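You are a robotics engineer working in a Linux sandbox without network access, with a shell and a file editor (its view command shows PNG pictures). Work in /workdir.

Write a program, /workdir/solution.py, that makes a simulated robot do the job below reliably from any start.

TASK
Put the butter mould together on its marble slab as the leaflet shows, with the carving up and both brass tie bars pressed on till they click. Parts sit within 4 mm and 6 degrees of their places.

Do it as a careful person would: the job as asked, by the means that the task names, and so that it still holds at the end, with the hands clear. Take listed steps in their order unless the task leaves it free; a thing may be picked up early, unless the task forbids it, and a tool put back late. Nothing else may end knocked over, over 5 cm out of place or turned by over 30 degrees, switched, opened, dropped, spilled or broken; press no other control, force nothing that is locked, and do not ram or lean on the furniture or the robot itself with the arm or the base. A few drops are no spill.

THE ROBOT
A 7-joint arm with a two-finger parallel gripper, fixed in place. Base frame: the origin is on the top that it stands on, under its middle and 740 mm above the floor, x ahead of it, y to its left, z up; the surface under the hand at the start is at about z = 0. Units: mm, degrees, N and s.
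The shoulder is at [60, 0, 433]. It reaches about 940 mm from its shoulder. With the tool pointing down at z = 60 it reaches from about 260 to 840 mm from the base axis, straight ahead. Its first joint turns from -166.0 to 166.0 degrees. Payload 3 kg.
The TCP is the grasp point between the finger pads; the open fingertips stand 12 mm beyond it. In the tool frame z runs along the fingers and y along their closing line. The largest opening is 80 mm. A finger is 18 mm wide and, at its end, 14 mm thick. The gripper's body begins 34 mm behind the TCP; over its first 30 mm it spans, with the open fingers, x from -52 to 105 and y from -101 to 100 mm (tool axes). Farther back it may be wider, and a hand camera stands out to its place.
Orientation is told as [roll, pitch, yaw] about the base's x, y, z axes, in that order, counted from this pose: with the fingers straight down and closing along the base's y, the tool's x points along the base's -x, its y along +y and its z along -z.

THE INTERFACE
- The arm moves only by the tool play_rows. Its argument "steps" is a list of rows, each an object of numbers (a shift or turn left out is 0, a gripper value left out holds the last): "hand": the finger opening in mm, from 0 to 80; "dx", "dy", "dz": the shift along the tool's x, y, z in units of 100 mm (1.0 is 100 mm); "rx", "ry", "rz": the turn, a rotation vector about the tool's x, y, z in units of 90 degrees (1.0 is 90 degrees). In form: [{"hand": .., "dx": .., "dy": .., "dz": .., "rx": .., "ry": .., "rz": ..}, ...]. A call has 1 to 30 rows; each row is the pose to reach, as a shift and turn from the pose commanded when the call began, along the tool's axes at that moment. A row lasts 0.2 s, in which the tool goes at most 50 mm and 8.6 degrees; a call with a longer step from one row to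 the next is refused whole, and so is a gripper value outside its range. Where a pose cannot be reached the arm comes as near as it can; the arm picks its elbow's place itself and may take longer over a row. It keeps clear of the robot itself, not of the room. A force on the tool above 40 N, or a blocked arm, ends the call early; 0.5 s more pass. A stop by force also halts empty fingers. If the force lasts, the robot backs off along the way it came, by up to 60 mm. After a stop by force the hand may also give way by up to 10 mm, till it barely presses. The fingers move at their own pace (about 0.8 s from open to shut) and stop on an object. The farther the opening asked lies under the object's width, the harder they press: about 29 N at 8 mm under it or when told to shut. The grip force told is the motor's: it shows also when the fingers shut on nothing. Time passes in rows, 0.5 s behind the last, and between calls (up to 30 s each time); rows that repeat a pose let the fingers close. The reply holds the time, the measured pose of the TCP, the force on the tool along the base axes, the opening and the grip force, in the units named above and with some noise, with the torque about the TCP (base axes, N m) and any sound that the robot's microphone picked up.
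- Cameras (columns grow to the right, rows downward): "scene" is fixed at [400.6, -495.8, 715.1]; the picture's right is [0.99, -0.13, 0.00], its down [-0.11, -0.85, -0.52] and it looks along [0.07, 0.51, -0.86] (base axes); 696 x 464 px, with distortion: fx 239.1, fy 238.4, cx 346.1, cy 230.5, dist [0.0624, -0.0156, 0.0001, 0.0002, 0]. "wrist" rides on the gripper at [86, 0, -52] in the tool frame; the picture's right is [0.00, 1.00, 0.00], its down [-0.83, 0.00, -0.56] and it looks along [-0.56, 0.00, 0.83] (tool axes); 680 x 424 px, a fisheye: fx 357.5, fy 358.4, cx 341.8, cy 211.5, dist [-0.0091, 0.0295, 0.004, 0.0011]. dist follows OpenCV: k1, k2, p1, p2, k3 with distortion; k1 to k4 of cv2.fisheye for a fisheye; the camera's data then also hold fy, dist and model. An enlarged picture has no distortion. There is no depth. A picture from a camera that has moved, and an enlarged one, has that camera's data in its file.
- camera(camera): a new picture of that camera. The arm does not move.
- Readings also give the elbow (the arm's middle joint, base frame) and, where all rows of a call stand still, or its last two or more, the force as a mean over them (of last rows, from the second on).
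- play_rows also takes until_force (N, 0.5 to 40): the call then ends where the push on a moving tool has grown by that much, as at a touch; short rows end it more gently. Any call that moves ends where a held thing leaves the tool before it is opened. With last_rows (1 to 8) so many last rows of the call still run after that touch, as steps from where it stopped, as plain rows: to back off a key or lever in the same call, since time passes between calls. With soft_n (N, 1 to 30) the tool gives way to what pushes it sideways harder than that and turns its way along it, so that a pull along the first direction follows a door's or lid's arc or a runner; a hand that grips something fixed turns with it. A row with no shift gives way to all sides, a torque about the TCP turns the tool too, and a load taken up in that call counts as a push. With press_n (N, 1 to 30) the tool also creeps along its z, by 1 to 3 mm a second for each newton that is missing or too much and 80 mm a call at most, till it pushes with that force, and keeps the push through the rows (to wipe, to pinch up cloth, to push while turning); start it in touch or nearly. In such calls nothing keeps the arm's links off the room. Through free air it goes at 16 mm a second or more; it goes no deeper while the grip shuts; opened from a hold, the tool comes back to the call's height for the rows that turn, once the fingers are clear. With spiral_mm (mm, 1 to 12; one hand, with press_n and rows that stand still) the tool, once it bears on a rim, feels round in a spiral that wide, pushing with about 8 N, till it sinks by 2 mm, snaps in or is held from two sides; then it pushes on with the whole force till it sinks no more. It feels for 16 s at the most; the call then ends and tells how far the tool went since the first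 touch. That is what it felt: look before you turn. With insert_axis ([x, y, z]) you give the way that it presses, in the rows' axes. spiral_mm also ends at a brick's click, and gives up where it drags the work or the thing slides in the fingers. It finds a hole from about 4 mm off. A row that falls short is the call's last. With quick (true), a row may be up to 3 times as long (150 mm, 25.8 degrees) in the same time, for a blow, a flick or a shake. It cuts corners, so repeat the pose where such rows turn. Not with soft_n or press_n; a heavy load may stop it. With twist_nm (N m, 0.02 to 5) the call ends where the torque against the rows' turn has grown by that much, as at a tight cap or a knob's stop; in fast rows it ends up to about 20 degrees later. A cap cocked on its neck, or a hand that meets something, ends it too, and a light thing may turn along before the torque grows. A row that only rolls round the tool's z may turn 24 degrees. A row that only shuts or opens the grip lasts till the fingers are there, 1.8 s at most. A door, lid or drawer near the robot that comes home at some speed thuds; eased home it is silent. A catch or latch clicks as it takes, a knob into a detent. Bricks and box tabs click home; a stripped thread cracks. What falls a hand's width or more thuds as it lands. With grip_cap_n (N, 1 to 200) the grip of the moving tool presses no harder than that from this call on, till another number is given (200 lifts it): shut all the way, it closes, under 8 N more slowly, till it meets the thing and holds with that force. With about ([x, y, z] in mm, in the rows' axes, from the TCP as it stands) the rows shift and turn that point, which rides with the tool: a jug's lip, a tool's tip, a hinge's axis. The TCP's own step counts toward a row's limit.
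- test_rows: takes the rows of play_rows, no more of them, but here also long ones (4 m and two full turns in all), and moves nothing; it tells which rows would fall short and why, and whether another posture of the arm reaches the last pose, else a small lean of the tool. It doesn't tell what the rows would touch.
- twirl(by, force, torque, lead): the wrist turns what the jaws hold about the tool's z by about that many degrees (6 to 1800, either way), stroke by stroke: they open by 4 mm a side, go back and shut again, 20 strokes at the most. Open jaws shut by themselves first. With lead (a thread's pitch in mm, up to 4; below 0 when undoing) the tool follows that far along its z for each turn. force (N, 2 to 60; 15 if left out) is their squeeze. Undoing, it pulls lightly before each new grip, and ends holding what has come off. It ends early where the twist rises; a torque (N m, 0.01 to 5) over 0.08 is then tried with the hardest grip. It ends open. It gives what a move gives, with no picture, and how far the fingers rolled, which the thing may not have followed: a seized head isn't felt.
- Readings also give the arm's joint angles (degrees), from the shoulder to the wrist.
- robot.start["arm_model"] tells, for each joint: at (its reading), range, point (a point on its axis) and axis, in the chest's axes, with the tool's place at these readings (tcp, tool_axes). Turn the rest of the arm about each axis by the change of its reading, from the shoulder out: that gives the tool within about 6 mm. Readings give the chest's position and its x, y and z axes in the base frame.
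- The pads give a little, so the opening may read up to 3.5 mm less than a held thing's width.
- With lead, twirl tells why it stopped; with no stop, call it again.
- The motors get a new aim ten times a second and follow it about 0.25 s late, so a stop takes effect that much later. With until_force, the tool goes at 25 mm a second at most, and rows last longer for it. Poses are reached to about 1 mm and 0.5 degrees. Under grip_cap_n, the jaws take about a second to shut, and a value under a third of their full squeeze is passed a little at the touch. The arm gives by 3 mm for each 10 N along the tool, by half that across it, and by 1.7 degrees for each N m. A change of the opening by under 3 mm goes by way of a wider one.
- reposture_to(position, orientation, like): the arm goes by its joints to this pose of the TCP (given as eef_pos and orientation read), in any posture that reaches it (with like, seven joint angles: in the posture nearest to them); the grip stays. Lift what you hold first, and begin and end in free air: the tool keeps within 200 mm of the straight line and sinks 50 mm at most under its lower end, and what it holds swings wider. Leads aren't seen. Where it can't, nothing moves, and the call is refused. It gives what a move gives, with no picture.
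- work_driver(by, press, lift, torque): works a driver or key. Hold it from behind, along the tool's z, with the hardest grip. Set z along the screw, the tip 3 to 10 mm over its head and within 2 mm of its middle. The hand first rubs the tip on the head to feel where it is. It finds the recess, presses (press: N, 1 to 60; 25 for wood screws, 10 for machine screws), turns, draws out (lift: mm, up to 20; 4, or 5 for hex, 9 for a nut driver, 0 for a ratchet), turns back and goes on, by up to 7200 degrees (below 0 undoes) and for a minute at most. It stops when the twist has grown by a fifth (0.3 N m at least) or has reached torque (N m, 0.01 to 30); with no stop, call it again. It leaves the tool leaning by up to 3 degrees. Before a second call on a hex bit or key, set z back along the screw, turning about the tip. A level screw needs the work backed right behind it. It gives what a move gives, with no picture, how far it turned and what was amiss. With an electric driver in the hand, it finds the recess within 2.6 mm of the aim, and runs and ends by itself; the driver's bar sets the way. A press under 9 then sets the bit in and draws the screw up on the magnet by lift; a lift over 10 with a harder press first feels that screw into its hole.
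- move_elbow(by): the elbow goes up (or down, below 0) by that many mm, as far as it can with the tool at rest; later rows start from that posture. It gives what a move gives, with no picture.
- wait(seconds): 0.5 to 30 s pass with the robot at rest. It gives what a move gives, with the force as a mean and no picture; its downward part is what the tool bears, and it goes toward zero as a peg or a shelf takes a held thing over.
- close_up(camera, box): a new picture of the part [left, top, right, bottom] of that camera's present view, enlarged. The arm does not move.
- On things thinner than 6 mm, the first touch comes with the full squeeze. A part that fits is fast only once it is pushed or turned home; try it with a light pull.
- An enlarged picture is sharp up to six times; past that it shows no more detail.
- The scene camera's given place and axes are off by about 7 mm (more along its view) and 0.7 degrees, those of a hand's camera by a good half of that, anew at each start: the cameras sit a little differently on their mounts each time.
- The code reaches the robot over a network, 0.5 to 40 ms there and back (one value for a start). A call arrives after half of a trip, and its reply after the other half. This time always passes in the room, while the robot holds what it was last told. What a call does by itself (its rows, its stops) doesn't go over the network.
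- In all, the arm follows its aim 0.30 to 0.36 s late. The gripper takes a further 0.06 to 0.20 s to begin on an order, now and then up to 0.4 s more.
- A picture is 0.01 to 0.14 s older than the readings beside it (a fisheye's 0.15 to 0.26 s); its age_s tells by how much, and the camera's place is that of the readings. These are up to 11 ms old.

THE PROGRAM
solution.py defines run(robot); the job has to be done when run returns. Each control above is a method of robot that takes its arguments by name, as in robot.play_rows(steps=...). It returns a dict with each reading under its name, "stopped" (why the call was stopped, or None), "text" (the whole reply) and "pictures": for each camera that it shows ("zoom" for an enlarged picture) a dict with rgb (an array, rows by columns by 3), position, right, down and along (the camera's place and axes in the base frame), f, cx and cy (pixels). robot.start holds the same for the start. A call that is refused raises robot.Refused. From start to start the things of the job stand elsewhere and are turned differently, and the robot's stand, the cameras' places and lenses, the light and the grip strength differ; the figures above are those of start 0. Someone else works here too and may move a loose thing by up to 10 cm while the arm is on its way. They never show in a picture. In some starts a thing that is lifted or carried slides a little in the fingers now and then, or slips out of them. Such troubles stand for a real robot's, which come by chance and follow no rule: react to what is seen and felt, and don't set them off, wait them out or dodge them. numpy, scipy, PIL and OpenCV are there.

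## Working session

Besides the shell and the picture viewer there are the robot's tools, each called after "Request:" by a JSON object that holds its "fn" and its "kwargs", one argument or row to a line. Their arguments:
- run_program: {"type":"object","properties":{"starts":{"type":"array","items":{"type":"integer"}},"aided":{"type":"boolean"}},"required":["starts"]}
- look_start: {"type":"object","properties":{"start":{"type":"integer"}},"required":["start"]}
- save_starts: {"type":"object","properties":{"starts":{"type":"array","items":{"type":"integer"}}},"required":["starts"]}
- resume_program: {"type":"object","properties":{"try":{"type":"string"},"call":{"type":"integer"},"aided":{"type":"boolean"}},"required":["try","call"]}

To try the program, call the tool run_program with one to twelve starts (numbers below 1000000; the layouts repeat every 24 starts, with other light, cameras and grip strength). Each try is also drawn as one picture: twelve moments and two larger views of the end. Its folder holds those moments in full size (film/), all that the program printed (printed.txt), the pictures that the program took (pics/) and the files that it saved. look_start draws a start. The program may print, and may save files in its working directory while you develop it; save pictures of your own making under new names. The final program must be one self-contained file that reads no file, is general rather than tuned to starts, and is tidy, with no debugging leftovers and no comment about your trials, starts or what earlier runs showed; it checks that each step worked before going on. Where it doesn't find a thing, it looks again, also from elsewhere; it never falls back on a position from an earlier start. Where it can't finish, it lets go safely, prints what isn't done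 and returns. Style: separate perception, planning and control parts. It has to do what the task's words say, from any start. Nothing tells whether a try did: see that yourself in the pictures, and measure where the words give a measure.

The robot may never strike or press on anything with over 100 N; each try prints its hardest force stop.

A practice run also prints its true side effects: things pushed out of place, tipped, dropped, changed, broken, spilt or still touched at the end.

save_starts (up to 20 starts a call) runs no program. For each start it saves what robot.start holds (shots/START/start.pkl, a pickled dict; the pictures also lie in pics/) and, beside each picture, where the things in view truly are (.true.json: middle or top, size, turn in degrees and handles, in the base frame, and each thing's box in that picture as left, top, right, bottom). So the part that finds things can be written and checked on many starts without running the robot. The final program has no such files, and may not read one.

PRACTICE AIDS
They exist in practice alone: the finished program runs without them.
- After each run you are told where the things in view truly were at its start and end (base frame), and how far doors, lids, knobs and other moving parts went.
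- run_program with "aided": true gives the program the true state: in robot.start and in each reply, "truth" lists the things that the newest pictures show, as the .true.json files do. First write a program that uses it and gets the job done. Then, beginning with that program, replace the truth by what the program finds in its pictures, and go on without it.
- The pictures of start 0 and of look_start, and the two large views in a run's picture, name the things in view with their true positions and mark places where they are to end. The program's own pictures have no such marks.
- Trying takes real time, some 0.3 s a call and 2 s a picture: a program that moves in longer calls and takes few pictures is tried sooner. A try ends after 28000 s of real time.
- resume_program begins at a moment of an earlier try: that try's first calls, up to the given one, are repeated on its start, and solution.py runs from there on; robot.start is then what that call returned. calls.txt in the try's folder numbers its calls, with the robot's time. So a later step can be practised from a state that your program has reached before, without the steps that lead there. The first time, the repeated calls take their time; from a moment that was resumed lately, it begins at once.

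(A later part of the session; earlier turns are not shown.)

```bash
cd /workdir && sed -n 330,610p src/e_planning.py
```

```text
    def is_airy(self, pose, start, end):
        """Whether a pose of a route has room to spare; less will do near the route's ends."""
        travelled = min(np.linalg.norm((pose - other)[:3, 3]) for other in (start, end))
        floor = min(CRUISE - 5, self.lowest(start) + 0.5 * travelled - 5)
        return self.lowest(pose) > floor and self.fits(pose, min(15.0, 0.15 * travelled - 2))

    def viewpoint(self, target, distance, yaw, pitch):
        """A roomy pose that looks at the target about as asked; None if there is none."""
        options = itertools.product((0, 25, -25, 50, -50, 90, -90, 180), (0, 15, -15, -30, 30), (0, 35, -35, 70, -70),
                                    (1.0, 1.3, 1.7))
        for swerve, nod, spin, farther in sorted(options, key=lambda way: np.abs(way) @ (0.5, 1, 0.2, 60)):
            pose = camera_pose(target, distance * farther, yaw + swerve, pitch + nod, spin)
            bearing, radius = self.kinematics.polar(pose)[:2]
            if (radius > 230 and abs(bearing - self.kinematics.bearing(target)) < 60 and abs(bearing) < 135
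                    and lean_of(pose) < 46 and self.lowest(pose) > CRUISE + 15 and self.fits(pose, 25)
                    and not any(block.hides((pose @ CAMERA)[:3, 3], target[None], 0)[0] for block in ROBOT_FOOT)
                    and self.roomy_posture(pose) is not None):
                return pose
        return None


class Planner:
    """Chooses grasps, seats and places for the parts."""

    def __init__(self, kinematics, scene):
        self.kinematics = kinematics
        self.scene = scene
        self.shunned = []       # poses of the tool that it was kept from reaching

    def clearance(self, opening, *without, load=()):
        return Clearance(self.kinematics, self.scene.obstacles(*without), opening, load)

    def is_shunned(self, pose):
        return any(is_near(pose, other, 20, 12) for other in self.shunned)

    # ---- grasps

    def upright_grasps(self, part):
        """All ways of holding an upright part from above, the plainest first."""
        handling, grasps = HANDLING[part.shape], []
        far = np.linalg.norm((part.pose[:3, 3] - self.kinematics.shoulder)[:2]) > 700
        for height, offset, yaw, pitch, roll in itertools.product(
                handling.heights, handling.offsets, handling.yaws, PITCHES, handling.rolls if far else (0,)):
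            rise = 9 * abs(np.sin(np.radians(pitch))) * (height < 2 * FINGERTIP)
            centre = turn(z=yaw) @ shift(-offset, 0, height + rise)
            grip = centre @ turn(y=pitch) @ TOOL_DOWN
            awkwardness = (abs(offset - handling.offsets[0]) / 3 + abs(pitch) + 3 * abs(roll)
                           + height - handling.heights[0] + self.kinematics.wrist_turn(part.pose @ grip) / 60)
            grasps.append(Grasp(part, centre @ turn(x=roll) @ turn(y=pitch) @ TOOL_DOWN, grip, awkwardness))
        return sorted(grasps, key=lambda grasp: grasp.awkwardness) if part.attitude() == UPRIGHT else []

    def turning_grasps(self, part, goal):
        """All ways of holding a part so that it can be put down in the attitude `goal`, or a better one."""
        shape, grasps = part.shape, []
        floor = max(lowest(part.blocks()), 0) + 2
        rests = [rest for rest in RESTS[shape] if attitude(shape, rest) <= goal]
        for pinch in (pinch for pinch in pinches(shape) if abs((part.pose @ pinch)[2, 1]) < 0.6):
            upward = unit((part.pose @ pinch)[2, :3] * (1, 0, 1))
            lever = np.linalg.norm((inverse(shape.middle()) @ pinch)[:3, 3])
            for angle, flip in itertools.product(range(0, 360, 5), (0, 180)):
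                heading = turn(y=angle) @ turn(z=flip)
                tool = part.pose @ pinch @ heading
                if lean_of(tool) > STEEPEST:
                    continue
                tips = moved(finger_blocks(width_at(shape, pinch) + 12)[::3], tool)
                grip = pinch @ shift(*max(floor - lowest(tips), 0) * upward) @ heading
                rest = first(rest for rest in rests
                             if lean_of(rest @ grip) <= STEEPEST and headroom(shape, rest, grip) > 0.5)
                if rest is not None and self.holds_well(shape, grip):
                    leans = lean_of(tool) + self.kinematics.side_lean(tool) / 2 + 1.5 * max(lean_of(rest @ grip) - 45, 0)
                    cramped = 3 * max(8 - headroom(shape, rest, grip), 0)
                    grasps.append(Grasp(part, grip, grip, 200 * attitude(shape, rest) + leans + cramped + lever / 3))
        return sorted(grasps, key=lambda grasp: grasp.awkwardness)

    @staticmethod
    def holds_well(shape, grip):
        """Whether enough of the finger pads lies on the part, and the hand's body keeps clear of it."""
        pad = transform(grip, [(x, 0, z) for x in (-7, 0, 7) for z in (11, 7, 3, -1)])
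        covered = np.min([block.distance(pad) for block in shape.blocks], axis=0) < 0
        return covered.sum() >= 4 and separation(moved(HAND_BODY, grip), shape.blocks) > 3

    def can_pick(self, grasp, margin=3.0):
        pick = grasp.pick()
        path = [pick, pick @ shift(z=-HOVER / 2), grasp.hover(), shift(z=HOVER) @ pick]
        clearance = self.clearance(grasp.opening(), grasp.part)
        return (not self.is_shunned(pick) and clearance.can_pass(path, margin)
                and all(clearance.way_out(pose) for pose in path[2:]))

    def grasp_for_seat(self, part, limit=None):
        """The plainest grasp with which the part can also be put in; None if there is none."""
        return first(grasp for grasp in self.upright_grasps(part)[:limit]
                     if self.can_pick(grasp) and self.seat_for(part, grasp.grip) is not None)

    def grasp_to_right(self, part, limit=None):
        """The plainest grasp with which a fallen part can be put down nearer to upright; None if there is none."""
        return first(filter(self.can_pick, self.turning_grasps(part, part.attitude() - 1)[:limit]))

    def grasp_to_advance(self, part, limit=None):
        return (self.grasp_for_seat if part.attitude() == UPRIGHT else self.grasp_to_right)(part, limit)

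    def any_grasp(self, part):
        for margin in (3.0, 1.0):
            grasps = self.upright_grasps(part) + self.turning_grasps(part, LYING)
            grasp = first(grasp for grasp in grasps if self.can_pick(grasp, margin))
            if grasp is not None:
                return grasp
        return None

    # ---- seats and places

    def can_set(self, part, grip, place, entry):
        """Whether a part held so can be lowered to a place, and the hand be drawn away again."""
        path = [shift(z=height) @ place @ grip for height in np.linspace(0, max(entry + GATE, 30), 3)]
        clearance = self.clearance(width_at(part.shape, grip) + RELEASE, part)
        laden = self.clearance(width_at(part.shape, grip), part, load=moved(part.shape.blocks, inverse(grip)))
        return not self.is_shunned(path[0]) and clearance.can_pass(path, 0.5) and laden.way_out(path[-1]) is not None

    def can_put_down(self, part, grip, place):
        """The same for a place on the table, which the hand leaves backward."""
        with supposing(part, pose=place):
            return self.can_pick(Grasp(part, grip, grip, 0)) and self.can_set(part, grip, place, HOVER)

    def free_seats(self, shape):
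        return [seat for seat in HANDLING[shape].seats if self.scene.is_free(seat, shape)]

    def seat_for(self, part, grip):
        """A free seat, the nearer first, that the part can be put into with this grip; None if there is none."""
        slab = self.scene.slab.pose
        seats = sorted(self.free_seats(part.shape), key=lambda seat: (
            round(np.linalg.norm((slab @ seat)[:2, 3])), self.kinematics.wrist_turn(slab @ seat @ grip)))
        return first(seat for seat in seats
                     if lean_of(grip) < 46 and self.can_set(part, grip, slab @ seat, HANDLING[part.shape].entry))

    def seat_under(self, part):
        """The free seat into which a loose part has fallen; None if there is none."""
        for seat in self.free_seats(part.shape):
            offset = inverse(self.scene.slab.pose @ seat) @ part.pose
            if is_near(shift(z=offset[2, 3]), offset, 5, 10) and offset[2, 3] < HANDLING[part.shape].entry - 3:
                return seat
        return None

    def places(self, part, grip, rest, away_from):
        """Free, roomy places on the table where a held part can be put down on one of its rests, the nearest first."""
        obstacles, now = self.scene.obstacles(part) + ROBOT_FOOT, self.kinematics.twist(part.pose @ grip)
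        spots = itertools.starmap(self.kinematics.spot, itertools.product(range(-110, 111, 6), range(330, 700, 45)))
        for spot in sorted(spots, key=lambda spot: np.linalg.norm(spot[:2] - part.pose[:2, 3])):
            if (away_from is None or np.linalg.norm(spot - away_from) > 260) and self.scene.table_margin(spot[None]) > 30:
                places = [flat_pose(*spot, yaw) @ rest for yaw in range(0, 360, 30)]
                for place in sorted(places, key=lambda place: abs(self.kinematics.twist(place @ grip) - now)):
                    blocks = moved(part.shape.blocks, place)
                    if (self.kinematics.side_lean(place @ grip) < 20 and separation(blocks, obstacles) > 45
                            and self.scene.table_margin(corners_of(blocks)) > 30
                            and self.can_put_down(part, grip, place)):
                        yield place

    def parking(self, part, grip, away_from=None):
        """A place for a held part, if possible one from which it can go on toward its seat; None if there is none."""
        shape = part.shape
        rests = [rest for rest in RESTS[shape] if lean_of(rest @ grip) < STEEPEST + 5 and headroom(shape, rest, grip) > -2]
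        for rest in rests + [shape.resting(shift(*-part.pose[:3, 3]) @ part.pose)]:
            rest, places = shift(z=max(0.5 - headroom(shape, rest, grip), 0)) @ rest, []
            for place in itertools.islice(self.places(part, grip, rest, away_from), 40):
                places.append(place)
                with supposing(part, pose=shape.righted(levelled(shape, place))):
                    if self.grasp_to_advance(part, limit=30) is not None:
                        return place
            if places:
                return places[0]
        return None

    # ---- parts that cannot be grasped where they are

    def fingertip_poses(self, points, yaws):
        """Poses of the tool with the edge of the shut fingertips at one of the points, the most upright first."""
        poses = [(abs(pitch) + np.linalg.norm(point - points[0]) / 4,
                  flat_pose(*point, yaw) @ turn(y=pitch) @ TOOL_DOWN @ shift(9 * np.sign(pitch), 0, -FINGERTIP))
                 for point, pitch, yaw in itertools.product(points, PITCHES, yaws)]
        poses.sort(key=lambda entry: entry[0] + self.kinematics.wrist_turn(entry[1]) / 30)
        return (pose for _, pose in poses if self.kinematics.may_reach(pose) and not self.is_shunned(pose))

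    def touches(self, part, spots):
        """The poses at which the shut fingertips can press on one of some spots of a part's top."""
        clearance, crowded = self.clearance(0, part), self.clearance(0)
        points = transform(part.pose @ top_face(part.shape, part.pose)[0], [(x, y, 0) for x, y in spots])
        for touch in self.fingertip_poses(points, yaw_of(part.pose) + np.arange(0, 360, 15)):
            path = [shift(z=height) @ touch for height in (-3, 12, 40)]
            if crowded.fits(path[1], 0.5) and clearance.can_pass(path, 2.0) and crowded.way_out(path[-1]):
                yield touch

    def freedom(self, part, pose, obstacles):
        """How easy a part at this pose would be to grasp: its room, less for lying too far out or too far in."""
        blocks, middle = moved(part.shape.blocks, pose), (pose @ part.shape.middle())[:3, 3]
        radius = np.linalg.norm((middle - self.kinematics.shoulder)[:2])
        overhead = min(block.distance(middle * (1, 1, 0) + 180 * UP) for block in obstacles)
        return (min(separation(blocks, obstacles), 45) + 0.3 * min(overhead, 170)
                - 0.4 * max(radius - 680, 300 - radius, 0) - max(30 - self.scene.table_margin(corners_of(blocks)), 0))

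    def shifts(self, part):
        """The level shifts of a part that nothing is in the way of and that leave it freer, the best first."""
        obstacles, blocks = self.scene.obstacles(part) + ROBOT_FOOT, part.blocks()
        flat, _ = squared(part.shape, part.pose)
        flat = shift(z=-lowest(moved(part.shape.blocks, flat))) @ flat
        along = (flat @ top_face(part.shape, flat)[0])[:3, 0]
        now, squeeze, shifts = self.freedom(part, flat, obstacles), min(separation(blocks, obstacles), 0) - 2, []
        for heading, distances in itertools.product(np.arange(0, 360, 22.5), [range(15, 181, 15)]):
            for step in np.outer(distances, turn(z=heading)[:3, :3] @ along):
                if separation(moved(blocks, shift(*step)), obstacles) < squeeze:
                    break
                gain = self.freedom(part, shift(*step) @ flat, obstacles) - now
                if gain > 8 and np.linalg.norm(step) > 20:
                    shifts.append((gain - 0.06 * np.linalg.norm(step), step))
        return [step for _, step in sorted(shifts, key=lambda entry: -entry[0])]

    def drag(self, part, step, touches):
        """Draws a part along by one of the touches on its top, if it is squat enough not to tip over; else None."""
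        face, half = top_face(part.shape, part.pose)
        face, clearance = part.pose @ face, self.clearance(0, part)
        footing = (half / np.maximum(np.abs(unit(step) @ face[:3, :2]), 1e-3)).min()
        if footing < 0.9 * np.abs(part.shape.size @ inverse(part.pose)[:3, :3] @ face[:3, 2]) / 2:
            return None
        for touch in touches:
            end = shift(*step) @ touch
            if clearance.can_glide([shift(z=-3) @ touch, shift(z=-3) @ end, shift(z=40) @ end]):
                return Slide(part, inverse(part.pose) @ touch, step, True)
        return None

    def push(self, part, step):
        """Pushes a part along from behind, if it has a face square to the way; else None."""
        clearance, crowded, blocks, way = self.clearance(0, part), self.clearance(0), part.blocks(), unit(step)
        if np.abs(way @ squared(part.shape, part.pose)[0][:3, :3]).max() < 0.99:
            return None
        behind = part.middle() - way * ((part.middle() - corners_of(blocks[:1])) @ way).max()
        heights = (max(part.middle()[2] - 5, 3), corners_of(blocks[:1])[:, 2].max() - 6)
        points = np.array([(*behind[:2], height) for height in heights])
        for pose in self.fingertip_poses(points, np.degrees(np.arctan2(way[1], way[0])) + np.arange(0, 360, 90)):
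            starts = (shift(*-back * way) @ pose for back in range(3, 100, 3))
            start = first(pose for pose in starts if separation(moved(clearance.fingers, pose), blocks) > 4)
            if start is not None and crowded.can_pass([start, shift(z=40) @ start], 1.0):
                end = shift(*step) @ start
                if clearance.can_glide([start, end, shift(z=40) @ end]) and crowded.way_out(shift(z=40) @ start):
                    return Slide(part, inverse(part.pose) @ start, step, False)
        return None

    def slide(self, part):
        """A drag or a push that gets a part to where it is easier to grasp; None if there is none."""
        half = top_face(part.shape, part.pose)[1]
        spots = [(x * half[0], y * half[1]) for x in (0, 0.4, -0.4, 0.72, -0.72) for y in (0, 0.5, -0.5)]
        spots = [spot for spot in spots if (half - np.abs(spot)).min() > 4.9]
        touches = [] if part.shape.knob else list(itertools.islice(self.touches(part, spots), 8))
        return first(self.drag(part, step, touches) or self.push(part, step) for step in self.shifts(part)[:60])

    def way_to_take(self, part):
        """A grasp or a slide that gets a part nearer to being built in; None if there is none."""
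        return self.grasp_to_advance(part) or self.any_grasp(part) or self.slide(part)

    def blocker(self, part):
        """The grasp of a neighbour that has to be put aside before the part can be taken; None if none helps."""
        near = sorted((other for other in self.scene.loose() if other is not part),
                      key=lambda other: np.linalg.norm(other.middle() - part.middle()))[:3]
        for group in (group for size in (1, 2, 3) for group in itertools.combinations(near, size)):
            with supposing(self.scene, parts=[other for other in self.scene.parts if other not in group]):
                helps = self.way_to_take(part) is not None
            grasp = first(map(self.any_grasp, group)) if helps else None
            if grasp is not None:
                return grasp
        return None

    def survey_poses(self, twist):
        """Two arcs of high views over the whole table; a different `twist` looks from elsewhere."""
        arcs = ((380, 32, (-75, -25, 25, 75)), (470, 8, (88, 53, 18, -18, -53, -88)))
        for radius, pitch, bearings in arcs:
            for bearing in np.array(bearings) + twist:
                eye = self.kinematics.spot(bearing, radius) + 500 * UP
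                yield shift(*eye) @ turn(z=bearing + 2 * twist) @ turn(y=pitch) @ TOOL_DOWN @ shift(*-CAMERA[:3, 3])
```

```bash
cd /workdir && cat src/a_geometry.py src/b_models.py
```

```text
"""Assembles the butter mould on its marble slab, in the order of the leaflet.

The file has five parts: geometry and part models, perception, planning, control, and the job itself.
Lengths are in mm, angles in degrees, forces in N.  A pose is a 4x4 matrix in the base frame.
"""
import copy
import itertools
from contextlib import contextmanager
from dataclasses import dataclass, field, replace

import cv2
import numpy as np
from scipy import fft, ndimage
from scipy.spatial.transform import Rotation

# ======================================================================================
# Geometry
# ======================================================================================

TOOL_DOWN = np.diag([-1.0, 1.0, -1.0, 1.0])
UP = np.array([0.0, 0.0, 1.0])


def shift(x=0.0, y=0.0, z=0.0):
    pose = np.eye(4)
    pose[:3, 3] = x, y, z
    return pose


def turn(x=0.0, y=0.0, z=0.0):
    """The pose turned by a rotation vector."""
    pose = np.eye(4)
    pose[:3, :3] = cv2.Rodrigues(np.radians([x, y, z], dtype=float))[0]
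    return pose


def flat_pose(x, y, z, yaw):
    return shift(x, y, z) @ turn(z=yaw)


def nudge(twist):
    """The pose for three shifts and a rotation vector."""
    return shift(*twist[:3]) @ turn(*twist[3:])


def inverse(pose):
    back = np.eye(4)
    back[:3, :3] = pose[:3, :3].T
    back[:3, 3] = -pose[:3, :3].T @ pose[:3, 3]
    return back


def nudged(pose, twist, pivot):
    """A pose shifted along and turned about the axes `pivot`, which are given in its own frame."""
    return pose @ pivot @ nudge(twist) @ inverse(pivot)


def transform(pose, points):
    return np.asarray(points, float) @ pose[:3, :3].T + pose[:3, 3]


def rotation_vector(pose):
    return Rotation.from_matrix(pose[:3, :3]).as_rotvec(degrees=True)


def yaw_of(pose):
    return np.degrees(np.arctan2(pose[1, 0], pose[0, 0]))


def lean_of(tool):
    """The angle between the fingers and the way down."""
    return np.degrees(np.arccos(np.clip(-tool[2, 2], -1, 1)))


def wrap(angle, period=360.0):
    return (angle + period / 2) % period - period / 2


def gap(first, second):
    """Distance and angle between two poses."""
    step = inverse(first) @ second
    return np.linalg.norm(step[:3, 3]), np.linalg.norm(rotation_vector(step))


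def is_near(first, second, distance, angle):
    apart, turned = gap(first, second)
    return apart < distance and turned < angle


def blend(first, second, share):
    step = inverse(first) @ second
    return first @ shift(*(share * step[:3, 3])) @ turn(*(share * rotation_vector(step)))


def unit(vectors):
    vectors = np.asarray(vectors, float)
    return vectors / np.maximum(np.linalg.norm(vectors, axis=-1, keepdims=True), 1e-9)


@dataclass
class Box:
    """A block with its middle at the origin of `pose`."""
    pose: np.ndarray
    half: np.ndarray

    @staticmethod
    def spanning(xs, ys, zs):
        low, high = np.array([sorted(xs), sorted(ys), sorted(zs)], float).T
        return Box(shift(*(low + high) / 2), (high - low) / 2)

    def moved(self, pose):
        return Box(pose @ self.pose, self.half)

    def corners(self):
        return transform(self.pose, np.array(list(itertools.product((-1, 1), repeat=3))) * self.half)

    def distance(self, points):
        """Signed distance of the points from the surface."""
        beyond = np.abs(transform(inverse(self.pose), points)) - self.half
        return np.linalg.norm(np.maximum(beyond, 0), axis=-1) + np.minimum(beyond.max(axis=-1), 0)

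    def entry(self, eye, points, margin=0.0):
        """At what share of its length each line from `eye` through a point enters the block, grown by `margin`."""
        back = inverse(self.pose)
        origin = transform(back, eye)
        ray = transform(back, points) - origin
        ray[np.abs(ray) < 1e-9] = 1e-9
        first, second = (-self.half - margin - origin) / ray, (self.half + margin - origin) / ray
        enter = np.maximum.reduce(np.moveaxis(np.minimum(first, second), -1, 0).copy())
        leave = np.minimum.reduce(np.moveaxis(np.maximum(first, second), -1, 0).copy())
        return np.where((enter < leave) & (leave > 0), enter, np.inf)

    def hides(self, eye, points, margin):
        return self.entry(eye, points, margin) < 1


def moved(blocks, pose):
    return [block.moved(pose) for block in blocks]


def corners_of(blocks):
    return np.concatenate([block.corners() for block in blocks])


def lowest(blocks):
    return min(block.pose[2, 3] - np.abs(block.pose[2, :3]) @ block.half for block in blocks)


def separation(first, second):
    """A lower bound on the distance between two lists of blocks; negative where they overlap."""
    if not first or not second:
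        return np.inf
    poses = [np.array([block.pose for block in blocks]) for blocks in (first, second)]
    halves = [np.array([block.half for block in blocks]) for blocks in (first, second)]
    own, other = np.broadcast_arrays(poses[0][:, None, :3, :3].swapaxes(-1, -2),
                                     poses[1][None, :, :3, :3].swapaxes(-1, -2))
    crossed = np.cross(own[:, :, :, None], other[:, :, None]).reshape(len(first), len(second), 9, 3)
    axes = np.concatenate([own, other, crossed], axis=2)
    length = np.linalg.norm(axes, axis=-1)
    offset = poses[1][None, :, None, :3, 3] - poses[0][:, None, None, :3, 3]
    apart = np.abs((axes * offset).sum(axis=-1))
    apart -= (np.abs(axes @ own.swapaxes(-1, -2)) * halves[0][:, None, None]).sum(axis=-1)
    apart -= (np.abs(axes @ other.swapaxes(-1, -2)) * halves[1][None, :, None]).sum(axis=-1)
    return np.where(length > 1e-3, apart / np.maximum(length, 1e-3), -np.inf).max(axis=-1).min()


# ======================================================================================
# Models.  A part's frame has its origin in the middle of its underside, x along its length.
# ======================================================================================

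SLAB_TOP = 24.0
PLATE_HEIGHT = 16.0
BOARD_HEIGHT = 52.0
STAND_FLOOR = 6.0
POST_X, POST_Y, POST_TOP = 75.0, 39.0, 85.0
GROOVE_X = 60.0
KNOB_HEIGHT, KNOB_RADIUS = 62.0, 16.8
EDGE_SPACING = 2.0


@dataclass(eq=False)
class Shape:
    """A thing's size, colour and solid blocks, and the lines that pictures are matched against.

    Each entry of `edges` is a point, the edge's direction and the normals of its two faces.
    Each entry of `rods` is a point on the axis of an upright round rod, and the rod's radius.
    """
    name: str
    size: tuple
    material: str
    blocks: list
    rounding: float = 0.3
    edges: np.ndarray = field(default_factory=lambda: np.zeros((0, 4, 3)))
    rods: np.ndarray = field(default_factory=lambda: np.zeros((0, 4)))
    knob: tuple = None                              # the height, radius and half height of an ellipsoid on the z axis
    members: list = field(default_factory=list)     # other shapes that are fixed to it, each with its pose
    reversible: bool = False                        # whether it is the same upside down

    def middle(self):
        return shift(z=self.size[2] / 2)

    def turned(self, pose, heading):
        """The pose after a turn about the shape's own middle."""
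        return pose @ self.middle() @ heading @ inverse(self.middle())

    def righted(self, pose):
        return self.turned(pose, turn(y=180)) if self.reversible and pose[2, 2] < 0 else pose

    def resting(self, heading):
        """The pose, with this heading, at which it touches the table and has its middle over the origin."""
        pose = heading @ inverse(self.middle())
        return shift(z=-lowest(moved(self.blocks, pose))) @ pose

    def add_edge(self, start, end, face, other_face):
        start, end = np.array(start, float), np.array(end, float)
        count = max(1, int(np.linalg.norm(end - start) / EDGE_SPACING))
        points = start + np.outer((np.arange(count) + 0.5) / count, end - start)
        self.edges = np.r_[self.edges, [[point, unit(end - start), face, other_face] for point in points]]

    def add_prism(self, outline, low, high):
        """The edges of an upright prism over a counter-clockwise outline."""
        corners = np.array([(x, y, 0.0) for x, y in outline])
        normals = np.cross(unit(np.roll(corners, -1, axis=0) - corners), UP)
        for i, corner in enumerate(corners):
            following = corners[(i + 1) % len(corners)]
            inset = unit(following - corner) * 0.5
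            self.add_edge(corner + inset + high * UP, following - inset + high * UP, UP, normals[i])
            self.add_edge(corner + inset + low * UP, following - inset + low * UP, -UP, normals[i])
            if np.cross(normals[i - 1], normals[i])[2] > 0:
                self.add_edge(corner + (low + 1) * UP, corner + (high - 1) * UP, normals[i - 1], normals[i])

    def add_drawing(self, outline, height):
        """Lines on a level face."""
        corners = np.array([(x, y, height) for x, y in outline], float)
        for corner, following in zip(corners, np.roll(corners, -1, axis=0)):
            self.add_edge(corner, following, UP, UP)

    def add_rod(self, x, y, radius, low, high):
        self.rods = np.r_[self.rods, [(x, y, z, radius) for z in np.arange(low, high, EDGE_SPACING)]]


def rectangle(length, width):
    return [(x * length / 2, y * width / 2) for x, y in ((-1, -1), (1, -1), (1, 1), (-1, 1))]


def block_shape(name, length, width, height, material, outline=None, **options):
    block = Box.spanning((-length / 2, length / 2), (-width / 2, width / 2), (0, height))
    shape = Shape(name, (length, width, height), material, [block], **options)
    shape.add_prism(outline or rectangle(length, width), 0, height)
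    return shape


def slab_shape():
    shape = block_shape("marble slab", 220, 140, SLAB_TOP, "marble", rounding=1.5)
    for x, y in rectangle(2 * POST_X, 2 * POST_Y):
        shape.blocks.append(Box.spanning((x - 3, x + 3), (y - 3, y + 3), (SLAB_TOP, POST_TOP)))
        shape.add_rod(x, y, 3.0, POST_TOP - 40, POST_TOP - 4)
    return shape


def plate_shape():
    """A carved line runs round the top."""
    shape = block_shape("carved plate", 108, 58, PLATE_HEIGHT, "wood")
    shape.add_drawing(rectangle(99.8, 49.4), PLATE_HEIGHT)
    shape.add_drawing(rectangle(97.0, 46.6), PLATE_HEIGHT)
    return shape


def side_board_shape():
    """The grooves are in the +y face; the holes for the posts are countersunk."""
    inner, outer = GROOVE_X - 5.8, GROOVE_X + 5.8
    half = [(85, -9), (85, 9), (outer, 9), (outer, 4), (inner, 4), (inner, 9)]
    outline = half + [(-x, y) for x, y in half[::-1]]
    shape = block_shape("side board", 170, 18, BOARD_HEIGHT, "wood", outline, reversible=True)
    lands = ((-85, -outer), (-inner, inner), (outer, 85))
    shape.blocks = [Box.spanning(xs, ys, (0, BOARD_HEIGHT))
                    for xs, ys in [((-85, 85), (-9, 4))] + [(land, (-9, 9)) for land in lands]]
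    angles = np.radians(np.arange(0, 360, 30))
    for x in (-POST_X, POST_X):
        shape.add_drawing(zip(x + 4.9 * np.cos(angles), 4.9 * np.sin(angles)), BOARD_HEIGHT)
    return shape


def press_shape():
    shape = block_shape("butter press", 108, 57.4, 11.8, "wood", rounding=0.8)
    shape.blocks += [Box.spanning((-r, r), (-r, r), zs) for r, zs in ((9, (10, 50)), (15, (50, 74)))]
    shape.knob = (KNOB_HEIGHT, KNOB_RADIUS, 13.0)
    return shape


def stand_shape():
    """A floor with rows of ribs, between which the boards stand."""
    shape = Shape("board stand", (190, 90, 18), "any wood", [Box.spanning((-95, 95), (-45, 45), (0, 18))])
    shape.add_prism(rectangle(190, 90), 0, STAND_FLOOR)
    for x, y in itertools.product((-85, -59, -33, -7, 19, 37, 63, 81), (-27.5, 27.5)):
        shape.add_prism(np.add(rectangle(6, 35), (x, y)), STAND_FLOOR, 18)
    return shape


SLAB = slab_shape()
PLATE = plate_shape()
SIDE = side_board_shape()
END = block_shape("end board", 68, 10, BOARD_HEIGHT, "dark wood", reversible=True)
BAR = block_shape("tie bar", 96, 16, 16, "brass")
PRESS = press_shape()
STAND = stand_shape()

# The turns that leave a part's outline as it is, but tell in its grooves, its carving or its holes.
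LOOKALIKES = {SIDE: [turn(), turn(z=180)], END: [turn()], PRESS: [turn()], PLATE: [turn(), turn(x=180)],
              BAR: [turn(x=roll) for roll in (0, 90, 180, 270)]}

# A part that has fallen over is brought upright again, if need be by way of standing on its end.
UPRIGHT, ON_END, LYING = range(3)
HEADINGS = (turn(), turn(y=180), turn(y=90), turn(y=-90), turn(x=90), turn(x=-90))


def attitude(shape, pose):
    if shape.righted(pose)[2, 2] > 0.75:
        return UPRIGHT
    return ON_END if abs(pose[2, 0]) > 0.75 and shape is not PRESS else LYING


def rests(shape):
    """The ways in which a part can be set on the table, the most upright first."""
    return sorted(map(shape.resting, HEADINGS[:1] if shape.knob else HEADINGS), key=lambda pose: attitude(shape, pose))


RESTS = {shape: rests(shape) for shape in LOOKALIKES}

# The leaflet's frame has its origin in the middle of its foot line; it leans back toward +y, where the wall is.
LEAFLET = Shape("leaflet", (420, 190, 265), "paper",
                [Box.spanning((-210, 210), (0, 100), (0, 306)).moved(turn(x=-30)),
                 Box.spanning((-210, 210), (130, 200), (0, 265)),
                 Box.spanning((-1500, 1500), (212, 600), (0, 360))])

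# The hand is given in the tool frame, the robot's foot in the base frame.
FINGERTIP = 12.0
WIDEST = 80.0
CAMERA = shift(86, 0, -52) @ turn(y=-34.1) @ turn(z=90)
HAND_BODY = [Box.spanning((-24, 24), (-101, 101), (-60, -34)), Box.spanning((-32, 32), (-101, 101), (-100, -60)),
             Box.spanning((-52, -30), (-18, 18), (-102, -56)), Box.spanning((72, 106), (-14, 14), (-80, -42)),
             Box.spanning((30, 90), (-10, 10), (-102, -66)), Box.spanning((-46, 46), (-104, 104), (-150, -100))]
ROBOT_FOOT = [Box.spanning((-215, 146), (-130, 215), (75, 100)), Box.spanning((-100, 100), (-100, 100), (0, 75)),
              Box.spanning((-100, 148), (-95, 95), (100, 400))]
MAST = Box.spanning((-205, -110), (110, 200), (100, 1200))
OVER_SLAB = Box.spanning((-105, 105), (-65, 65), (SLAB_TOP, 200))
TABLE = Box.spanning((-2000, 2000), (-2000, 2000), (-100, 0))


def finger_blocks(opening):
    layers = ((14, FINGERTIP, -12), (20, -12, -22), (26, -22, -34))
    return [Box.spanning((-9, 9), (side * opening / 2, side * (opening / 2 + thickness)), (low, high))
            for side in (-1, 1) for thickness, low, high in layers]
```

```bash
cd /workdir && cat dbg.py drop.py dev_plan.py dev_right.py dev.py lg.sh tr.sh
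```

```text
# ---- DEV ONLY
import pickle, time, traceback
np.set_printoptions(precision=1,suppress=True,linewidth=200)
import builtins
_F=open('log.txt','w')
def print(*a,**k):
    builtins.print(*a,file=_F,flush=True)
    if not str(a[0]).startswith((' ','#','Trying')): builtins.print(*a)
_LOG=[]; _ST={'n':0,'truth':None,'t':0}
class _R:
    def __init__(s,r): s._r=r; s.start=r.start; s.Refused=r.Refused
    def __getattr__(s,name):
        f=getattr(s._r,name)
        def g(**k):
            _ST['n']+=1
            if _ST['n']>950: raise SystemError('too many calls')
            try: d=f(**k)
            except s.Refused as e: print('   #%d REFUSED %s %s'%(_ST['n'],name,str(e)[:120])); raise
            if d.get('truth'): _ST['truth']=d['truth']
            _ST['t']=d.get('t',_ST['t'])
            keys=('t:','eef_pos','orientation','wrist_force','ft_torque','opening','gripper_force','joint angles','elbow','chest','mean force','truth','joints allow','stops so far')
            x=' | '.join(l[:170] for l in d['text'].split('\n') if l and not l.startswith(keys))
            if x and name not in('camera','close_up') and not (x.startswith('stopped in row') and 'as much as was asked' in x and 'heard' not in x):
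                x=x.replace("the force on the tool changed by as much as was asked; the commanded pose now lies on the row's line","F")
                print('   #%d %s pos %s op %s: %s'%(_ST['n'],name,d.get('eef_pos'),d.get('opening'),x[:330]))
            return d
        return g
def _fmt(a):
    if isinstance(a,Thing): return a.shape.name
    if isinstance(a,Shape): return a.name
    if isinstance(a,Grasp): return 'G(%s at %s grip %s %s roll %.0f)'%(a.part.shape.name,a.part.pose[:2,3],a.grip[:3,3],rotation_vector(a.grip@TOOL_DOWN),gap(a.grip,a.closing)[1])
    if isinstance(a,Slide): return 'Slide(%s at %s by %s)'%(a.part.shape.name,a.part.pose[:2,3],a.step[:2,3])
    if isinstance(a,np.ndarray) and a.shape==(4,4): return 'P(%s %.0f)'%(a[:3,3],yaw_of(a))
    if isinstance(a,Fit): return 'Fit(%s %.2f n%d d%.1f)'%(_fmt(a.pose),a.support,a.count,a.doubt)
    if isinstance(a,float): return '%.1f'%a
    if isinstance(a,list): return '[%d]'%len(a)
    return str(a)[:60]
def _trace(cls,name,post=None,pre=True):
    if not hasattr(cls,name): return
    f=getattr(cls,name)
    def g(self,*a,**k):
        if pre: print('#%d t%.0f %s(%s)'%(_ST['n'],_ST['t'],name,', '.join(map(_fmt,a))))
        before=post(self,a,None,None) if post else None
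        r=f(self,*a,**k)
        if post: post(self,a,r,before if before is not None else 0)
        return r
    setattr(cls,name,g)
def _d(A,B):
    d=inverse(A)@B; return np.r_[d[:3,3],rotation_vector(d)]
_last=[None]
_rp=refine_pose
def refine_pose(*a,**k):
    r=_rp(*a,**k); _last.append(r); del _last[:-12]; return r
def _sup(pose):
    f=[x for x in _last if x is not None and x.pose is pose]
    return 'sup %.2f n%d d%.1f'%(f[-1].support,f[-1].count,f[-1].doubt) if f else 'nofit '+' '.join('%.2f/%.1f'%(x.support,x.doubt) for x in _last[-2:] if x)
def _p_part(self,a,r,b):
    if b is None: return a[0].pose.copy()
    print('     %s -> %s %s %s'%(a[0].shape.name,r,_d(b,a[0].pose),_sup(a[0].pose)))
def _p_mould(self,a,r,b):
    if b is None: return self.slab.pose.copy()
    print('     mould -> %s %s z%.1f %s'%(r,_d(b,self.slab.pose)[[0,1,5]],self.slab.pose[2,3],_sup(self.slab.pose)))
def _p_seat(self,a,r,b):
    if b is not None: print('     seating %s %s'%(_d(self.slab.pose@a[0].seat,r.pose),_sup(r.pose)))
def _p_low(self,a,r,b):
    if b is not None: print('     lower -> %.1f %s'%(r,_d(a[0],self.arm.pose)[:2]))
def _p_scene(self,a,r,b):
    if b is not None: print('     scene:',', '.join('%s %s %.0f'%(t.shape.name,t.pose[:3,3].round(),yaw_of(t.pose)) for t in self.scene.things() if t.seat is None),'mount',self.hand.lens.mount)
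for _n in ('survey','calibrate','find_mould','take','put_aside','line_up','insert','press_home','inspect','withdraw','search','slide'): _trace(Job,_n)
for _n in ('explore',): _trace(Job,_n,_p_scene)
for _n in ('put_down','feel_in'): _trace(Hand,_n)
_trace(Hand,'lower',_p_low,False)
def _p_stand(self,a,r,b):
    if b is None: return self.stand.pose.copy()
    if gap(b,self.stand.pose)[0]>3: print('     stand moved',_d(b,self.stand.pose)[[0,1,5]])
_trace(Scene,'follow_stand',_p_stand,False)
_trace(Scene,'locate',_p_part,False); _trace(Scene,'locate_held',_p_part,False); _trace(Scene,'locate_mould',_p_mould,False); _trace(Scene,'seating',_p_seat,False)
def _p_cruise(self,a,r,b):
    if b is not None:
        q=self.planner.kinematics.solve(self.arm.pose)
        if q is None or np.abs(q-self.arm.joints).max()>25: print('     posture',self.arm.joints.round(),None if q is None else q.round())
_trace(Hand,'cruise',_p_cruise,False)
def _p_str(self,a,r,b):
    if b is None: return (self.arm.joints.round(),self.arm.pose,_ST['t'])
    if _ST['t']>b[2] and (gap(b[1],self.arm.pose)[0]>2 or _ST.get('v')): print('     straighten',b[0],'->',self.arm.joints.round(),'tool %.1f %.1f'%gap(b[1],self.arm.pose),'%.1fs'%(_ST['t']-b[2]))
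_trace(Hand,'straighten',_p_str,False)
_FALL=[]
_ff=Scene.find_fallen
def _ff2(self,shape,place,views):
    things=[(t.shape.name,t.pose.copy(),t.seat,False) for t in self.things()]
    r=_ff(self,shape,place,views)
    _FALL.append(dict(shape=shape.name,place=place,things=things,looks=[v.index for v in views],found=None if r is None else r.pose.copy(),n=_ST['n']))
    tr=[t for v in views for t in (_LOG[v.index]['truth'] or []) if shape.name in t['name']]
    tr=min(tr,key=lambda t:np.linalg.norm(np.subtract(t['centre'],place if r is None else r.middle())),default=None)
    print('     fallen %s ->'%shape.name,None if r is None else '%s att %d up %s'%(r.middle(),r.attitude(),(r.pose[2,:3]*100).round()),'true',tr and (tr['centre'],tr.get('tilt'),tr['foot_top_z']))
    return r
Scene.find_fallen=_ff2
def _p_or(self,a,r,b):
    if b is None: return a[0].pose.copy()
    print('     orient',['%.2f'%mark_evidence(a[0].shape,a[0].shape.turned(b,h),[v.behind(self.obstacles(a[0])) for v in a[1]]) for h in LOOKALIKES[a[0].shape]],'up',(a[0].pose[2,:3]*100).round())
_trace(Scene,'orient',_p_or,False)
_look=Hand.look
def _look2(self):
    v=_look(self); v.index=len(_LOG)
    _LOG.append(dict(n=_ST['n'],tool=self.arm.pose,opening=self.arm.opening,mount=self.lens.mount.copy(),table=self.lens.table.copy(),truth=_ST['truth'],
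        things=[(t.shape.name,t.pose.copy(),t.seat,t is self.held) for t in self.scene.things()],grip=self.grip,by=[f.name for f in traceback.extract_stack()[-5:-1]]))
    return v
Hand.look=_look2
_run=run
def run(robot):
    t0=time.process_time()
    try: _run(_R(robot))
    except SystemError as e: print('ABORT',e)
    finally:
        pickle.dump(_LOG,open('looks.pkl','wb')); pickle.dump(_FALL,open('falls.pkl','wb')); print('END calls',_ST['n'],'t',_ST['t'],'cpu %.0f'%(time.process_time()-t0))


# ---- DEV ONLY: forced drops
import zlib
_DROP={'rng':None,'left':None,'hand':None,'seen':{}}
_ODDS={'carved plate':0.3,'side board':0.8,'end board':0.6,'tie bar':0.5,'butter press':0.6}
_take=Hand.take
def _take2(self,grasp):
    if _DROP['rng'] is None: _DROP['rng']=np.random.default_rng(zlib.crc32(self.scene.slab.pose.tobytes()))
    r=_DROP['rng']; key=(grasp.part.shape.name,len(self.scene.built())); _DROP['hand']=self; _DROP['left']=None
    if key not in _DROP['seen'] and sum(_DROP['seen'].values())<4:
        _DROP['seen'][key]=r.random()<_ODDS[key[0]]
        if _DROP['seen'][key]: _DROP['left']=int(r.integers(10,34))
    _take(self,grasp)
Hand.take=_take2
_play=Arm.play
def _play2(self,steps,hand=None,**o):
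    H=_DROP['hand']
    if H is None or H.held is None or _DROP['left'] is None or hand is not None or o: return _play(self,steps,hand,**o)
    k=_DROP['left']
    if k>=len(steps): _DROP['left']-=len(steps); return _play(self,steps,hand,**o)
    _DROP['left']=None; r=_DROP['rng']
    if k: _play(self,steps[:k])
    part=moved(H.load(),self.pose); room=separation(part,H.scene.obstacles(H.held)+[TABLE])
    tilt=r.normal(0,1,3)*(7,7,0)*(room>30)
    tilt*=min(1,16/max(np.linalg.norm(tilt),1e-6))
    if tilt.any(): _play(self,[turn(*tilt*s) for s in (.33,.66,1)])
    print('     FORCED DROP %s at %s room %.0f tilt %s'%(H.held.shape.name,self.pose[:3,3],room,tilt))
    _play(self,[np.eye(4)]*3,min(80,self.opening+10)); _play(self,[np.eye(4)]*4,0); self.stopped='forced'
Arm.play=_play2
from dev import *
import json
def true_scene(n):
    th=layout(n)
    for f in glob.glob('runs/0*_start%d/survey.pkl'%n): th+= [t for w in pickle.load(open(f,'rb'))[0] for t in w['truth']]
    sc=Scene(); seen=[]; sc.table_margin=lambda p:100
    for t in th:
        if any(u['name']==t['name'] and np.linalg.norm(np.subtract(u['centre'],t['centre']))<10 for u in seen): continue
        seen.append(t); T=true_pose(t)
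        if 'slab' in t['name']: sc.set_slab(T)
        elif 'leaflet' in t['name']: sc.leaflet=Thing(LEAFLET,T@shift(y=-97))
        elif 'stand' in t['name']: sc.stand=Thing(STAND,T)
        else: sc.parts.append(Thing(SH[t['name']],T))
    return sc

def plan_layout(n,K):
    sc=true_scene(n); P=Planner(K,sc); out=[]; t0=time.time()
    def reach(pose,opening,part=None,load=()):
        C=P.clearance(opening,part,load=load); l=C.way_out(pose); return l
    for shape in (PLATE,SIDE,SIDE,END,END,BAR,BAR,PRESS):
        if not sc.loose(shape): out.append('--'); continue
        note=''; g=None
        for k in range(6):
            gs=[g for g in map(P.grasp_for_seat,sc.loose(shape)) if g]
            if gs: g=min(gs,key=lambda g:g.awkwardness); break
            part=sc.loose(shape)[0]; m=P.way_to_take(part); away=None
            if m is None: m=P.blocker(part); away=part.pose[:3,3]
            if m is None: break
            if isinstance(m,Slide):
                note+='[pull %d lean %d at %s%s]'%(np.linalg.norm(m.step[:3,3]),np.degrees(np.arccos(-m.touch[2,2])),transform(m.touch,(0,0,12))[:2].round(),'' if reach(shift(z=40)@part.pose@m.touch,0) else '!!landing'); part.pose=m.step@part.pose
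            else:
                pl=P.parking(m.part,m.grip,away); note+='[park %s %s]'%(m.part.shape.name,None if pl is None else pl[:2,3].round())
                if pl is None: break
                m.part.pose=m.part.shape.righted(pl)
        if not g: out.append('!!FAIL '+shape.name+note); part=sc.loose(shape)[0]; part.seat=[s for s in HANDLING[shape].seats if sc.is_free(s,shape)][0]; sc.set_slab(sc.slab.pose); continue
        seat=P.seat_for(g.part,g.grip); H=HANDLING[shape]
        load=moved(shape.blocks,inverse(g.grip))
        l1=reach(g.hover(),g.opening()); l2=reach(shift(z=HOVER)@g.pick(),g.width(),g.part,load)
        l3=reach(shift(z=H.entry+GATE)@sc.slab.pose@seat@g.grip,g.width(),g.part,load)
        if any(l is None for l in(l1,l2,l3)): note+='!!landing%s'%[l is not None for l in(l1,l2,l3)]
        elif P.clearance(g.width(),g.part,load=load).route(l2[-1],l3[-1]) is None: note+='!!route'
        pitch=np.degrees(np.arcsin(g.grip[0,2])); roll=gap(g.grip,g.closing)[1]
        out.append(note+('ok' if g.awkwardness<4 else '%s(o%d h%d p%d r%d%s)'%(shape.name[:4],round(g.grip[0,3]),g.grip[2,3],round(pitch),round(roll),'S' if roll>1 and g.part.pose[2,3]>3 else '')))
        g.part.seat=seat; sc.set_slab(sc.slab.pose)
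    return '%d %s %.0fs '%(n,'' if sc.leaflet else 'noleaf',time.time()-t0)+' '.join(out)
K=Kinematics(pickle.load(open('shots/9/start.pkl','rb')))
def _f(n): return plan_layout(n,K)
if __name__=='__main__':
    from multiprocessing import Pool
    with Pool(2) as p:
        for r in p.imap(_f,list(map(int,sys.argv[1:])) if sys.argv[1:] else range(24)): print(r,flush=True)
"""planning-only check of the ways to right fallen parts at random places"""
from dev import *
src=open('dev_plan.py').read(); exec(src[src.index('def true_scene'):src.index('def plan_layout')])
seed=int(sys.argv[1]); rng=np.random.default_rng(seed); kinds=sys.argv[3:]
CASES={'side':(SIDE,turn(x=90)),'end':(END,turn(x=90)),'bar90':(BAR,turn(x=90)),'bar180':(BAR,turn(x=180)),'plate180':(PLATE,turn(x=180)),'plate90':(PLATE,turn(x=90)),'press':(PRESS,turn(x=77)),'pressend':(PRESS,turn(y=120))}
for trial in range(int(sys.argv[2])):
  for kind in kinds:
    n=int(rng.integers(24)); K=Kinematics(pickle.load(open('shots/%d/start.pkl'%n,'rb'))); sc=true_scene(n); P=Planner(K,sc)
    shape,head=CASES[kind]
    if not sc.loose(shape) or sc.slab is None: continue
    part=sc.loose(shape)[0]; p0=part.middle()
    for k in range(200):
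        c=p0+(sc.slab.pose[:3,3]-p0)*rng.random()**2+rng.normal(0,40,3)
        part.pose=flat_pose(c[0],c[1],0,rng.uniform(0,360))@shape.resting(head)
        if separation(part.blocks(),sc.obstacles(part)+ROBOT_FOOT)>1: break
    note='%s L%d r%.0f room %.0f: '%(kind,n,np.linalg.norm((part.middle()-K.shoulder)[:2]),separation(part.blocks(),sc.obstacles(part))); t=time.process_time()
    for step in range(7):
        if part.attitude()==UPRIGHT and P.grasp_for_seat(part): note+='OK'; break
        m=P.way_to_take(part); away=None
        if m is None: m=P.blocker(part); away=part.middle(); note+='blocker '
        if m is None: note+='!!STUCK'; break
        if isinstance(m,Slide): note+='%s%d '%('pull' if m.on_top else 'push',np.linalg.norm(m.step[:3,3])); part.pose=m.step@part.pose
        else:
            pl=P.parking(m.part,m.grip,away)
            if pl is None: note+='!!NOPLACE'; break
            note+='[%d>%d a%d] '%(lean_of(m.pick()),lean_of(pl@m.grip),attitude(m.part.shape,pl)); m.part.pose=m.part.shape.righted(levelled(m.part.shape,pl))
    else: note+='!!LOOP'
    print(note,'%.0fs'%(time.process_time()-t),flush=True)
import glob,pickle,sys,time,os
for _f in sorted(glob.glob('/workdir/src/*.py')): exec(compile(open(_f).read(),_f,'exec'))
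from PIL import Image
np.set_printoptions(precision=2,suppress=True,linewidth=170)
SH={'marble slab':SLAB,'carved plate':PLATE,'grooved side board':SIDE,'dark end board':END,'brass tie bar':BAR,'butter press':PRESS}
def true_pose(t):
    return flat_pose(*t['centre'][:2],t['foot_top_z'][0],t['yaw']+(90 if t['name'] in('dark end board','brass tie bar') else 0))
def draw(view,shape,pose,img=None,blocks=(),tol=0.5):
    img=view.rgb.astype(np.uint8).copy() if img is None else img
    p=EdgeProbe(view,shape,pose,3,blocks)
    if p.count:
        f,w=p.match(np.zeros(p.count),tol)
        for q,ww in zip(p.pixels,w): cv2.circle(img,tuple((q*16).round().astype(int)),20,(int(255*(1-ww)),0 if ww<.5 else 255,255 if ww>=.5 else 0),-1,cv2.LINE_AA,4)
    return img
def montage(ims,path,cols,size=None):
    ims=[Image.fromarray(i) for i in ims]
    if size:
        for i in ims: i.thumbnail((size,size))
    w=max(i.size[0] for i in ims); h=max(i.size[1] for i in ims)
    W=Image.new('RGB',(w*cols,h*((len(ims)+cols-1)//cols)))
    for k,i in enumerate(ims): W.paste(i,((k%cols)*w,(k//cols)*h))
    W.save(path)
def ortho(view,pose,xr,yr,z,ppm=10,grid=5):
    xs=np.arange(xr[0],xr[1],1/ppm); ys=np.arange(yr[1],yr[0],-1/ppm)
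    X,Y=np.meshgrid(xs,ys); P=transform(pose,np.dstack([X,Y,np.full_like(X,z)]))
    im=view.colours(view.project(P)).clip(0,255).astype(np.uint8)
    if grid:
        for x in range(int(np.ceil(xr[0]/grid))*grid,int(xr[1]),grid):
            u=int(round((x-xr[0])*ppm)); im[::4,u]=(255,0,0); cv2.putText(im,str(x),(u+1,10),0,0.35,(255,255,0))
        for y in range(int(np.ceil(yr[0]/grid))*grid+grid,int(yr[1]),grid):
            u=int(round((yr[1]-y)*ppm)); im[min(u,len(im)-1),::4]=(255,0,0); cv2.putText(im,str(y),(1,u-1),0,0.35,(255,255,0))
    return im

def layout(n):
    """all true things of layout n"""
    import json
    th={}
    fs=glob.glob('/workdir/shots/%d/pics/*.true.json'%n)+glob.glob('/workdir/shots/%d/pics/*.true.json'%(n+24))
    for f in fs:
        for t in json.load(open(f))['things']: th[(t['name'],round(t['centre'][0]/8),round(t['centre'][1]/8))]=t
    return list(th.values())
def cmp_scene(sc,truth):
    out=[]
    for th in sc.things():
        nm={'side board':'grooved side board','end board':'dark end board','tie bar':'brass tie bar','leaflet':'butter mould leaflet'}.get(th.shape.name,th.shape.name)
        Ts=[true_pose(t)@shift(y=-97*('leaflet' in nm)) for t in truth if t['name']==nm]
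        if not Ts: out.append(th.shape.name+' ?'); continue
        T=min(Ts,key=lambda T:np.linalg.norm(T[:3,3]-th.pose[:3,3])); d=inverse(T)@th.pose
        a=wrap(yaw_of(d),360 if th.shape in(SIDE,LEAFLET) else 180); e=np.linalg.norm(d[:3,3])
        bad=e>(5 if th.shape not in(LEAFLET,STAND) else 12) or abs(a)>3
        out.append(('!!' if bad else '')+'%s %.0f/%.0f'%(th.shape.name.split()[-2 if 'board'==th.shape.name.split()[-1] else -1],e,a))
    miss=[s.name for s in Scene.KIT if sc.missing(s)]
    return ', '.join(out)+('  MISSING '+str(miss) if miss else '')

import json
NAMES={s.name:s for s in (SLAB,PLATE,SIDE,END,BAR,PRESS,STAND,LEAFLET)}
def load_looks(run):
    L=pickle.load(open(run+'/looks.pkl','rb'))
    fs=sorted(glob.glob(run+'/pics/*_wrist.json'),key=lambda f:int(os.path.basename(f).split('_')[0]))[1:]
    for l,f in zip(L,fs[-len(L):]): l['file']=f[:-5]
    return L
def load_pic(f):
    p=json.load(open(f+'.json')); p['rgb']=np.array(Image.open(f+'.png').convert('RGB')); return p
def view_of(l):
    lens=Lens(); lens.mount=l['mount']; lens.table=l['table']
    return View(load_pic(l['file']),lens,moved(finger_blocks(l['opening']),l['tool'])+ROBOT_FOOT)
def scene_of(l):
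    sc=Scene(); held=None
    for name,pose,seat,h in l['things']:
        sh=NAMES[name] if name in NAMES else [s for s in globals().values() if isinstance(s,Shape) and s.name==name][0]
        t=Thing(sh,pose.copy(),seat)
        if sh is SLAB: sc.slab=t
        elif sh is LEAFLET: sc.leaflet=t
        elif sh is STAND: sc.stand=t
        else: sc.parts.append(t)
        if h: held=t
    return sc,held
#!/bin/bash
# lg.sh run from to : condensed log between call numbers
grep -v "lower ->\|posture \|scene:" runs/$1/log.txt | awk -v a=${2:-0} -v b=${3:-99999} '{ if (match($0,/^ *#[0-9]+/)) { n=substr($0,RSTART,RLENGTH); gsub(/[ #]/,"",n); n+=0 } if (n>=a && n<=b) print }' | sed 's/the commanded pose is now the measured one//; s/out of reach, approached as far as the arm can: row [0-9]*//; s/  */ /g' | cut -c1-${W:-200}
#!/bin/bash
# tr.sh runs : troubles only
for r in "$@"; do echo "== $r"; ./lg.sh $r | grep "Trying\|FORCED\|fallen\|put_down\|press_home\|slide(\|No \|blocked\|above 40\|While\|find_mould\|orient\|meet the\|REFUSED" | awk '{k=$0; if (index($0,"fallen")) {sub(/.*true/,"",k)} else if (index($0,"orient")) {k="o" int(NR/8)} else {gsub(/^ *#[0-9]+ (t[0-9]+)?/,"",k); k=substr(k,1,45)}; c[k]++; if (c[k]<=(index($0,"Trying")?3:1)) print}' | cut -c1-${W:-140} | head -${N:-30}; done
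```

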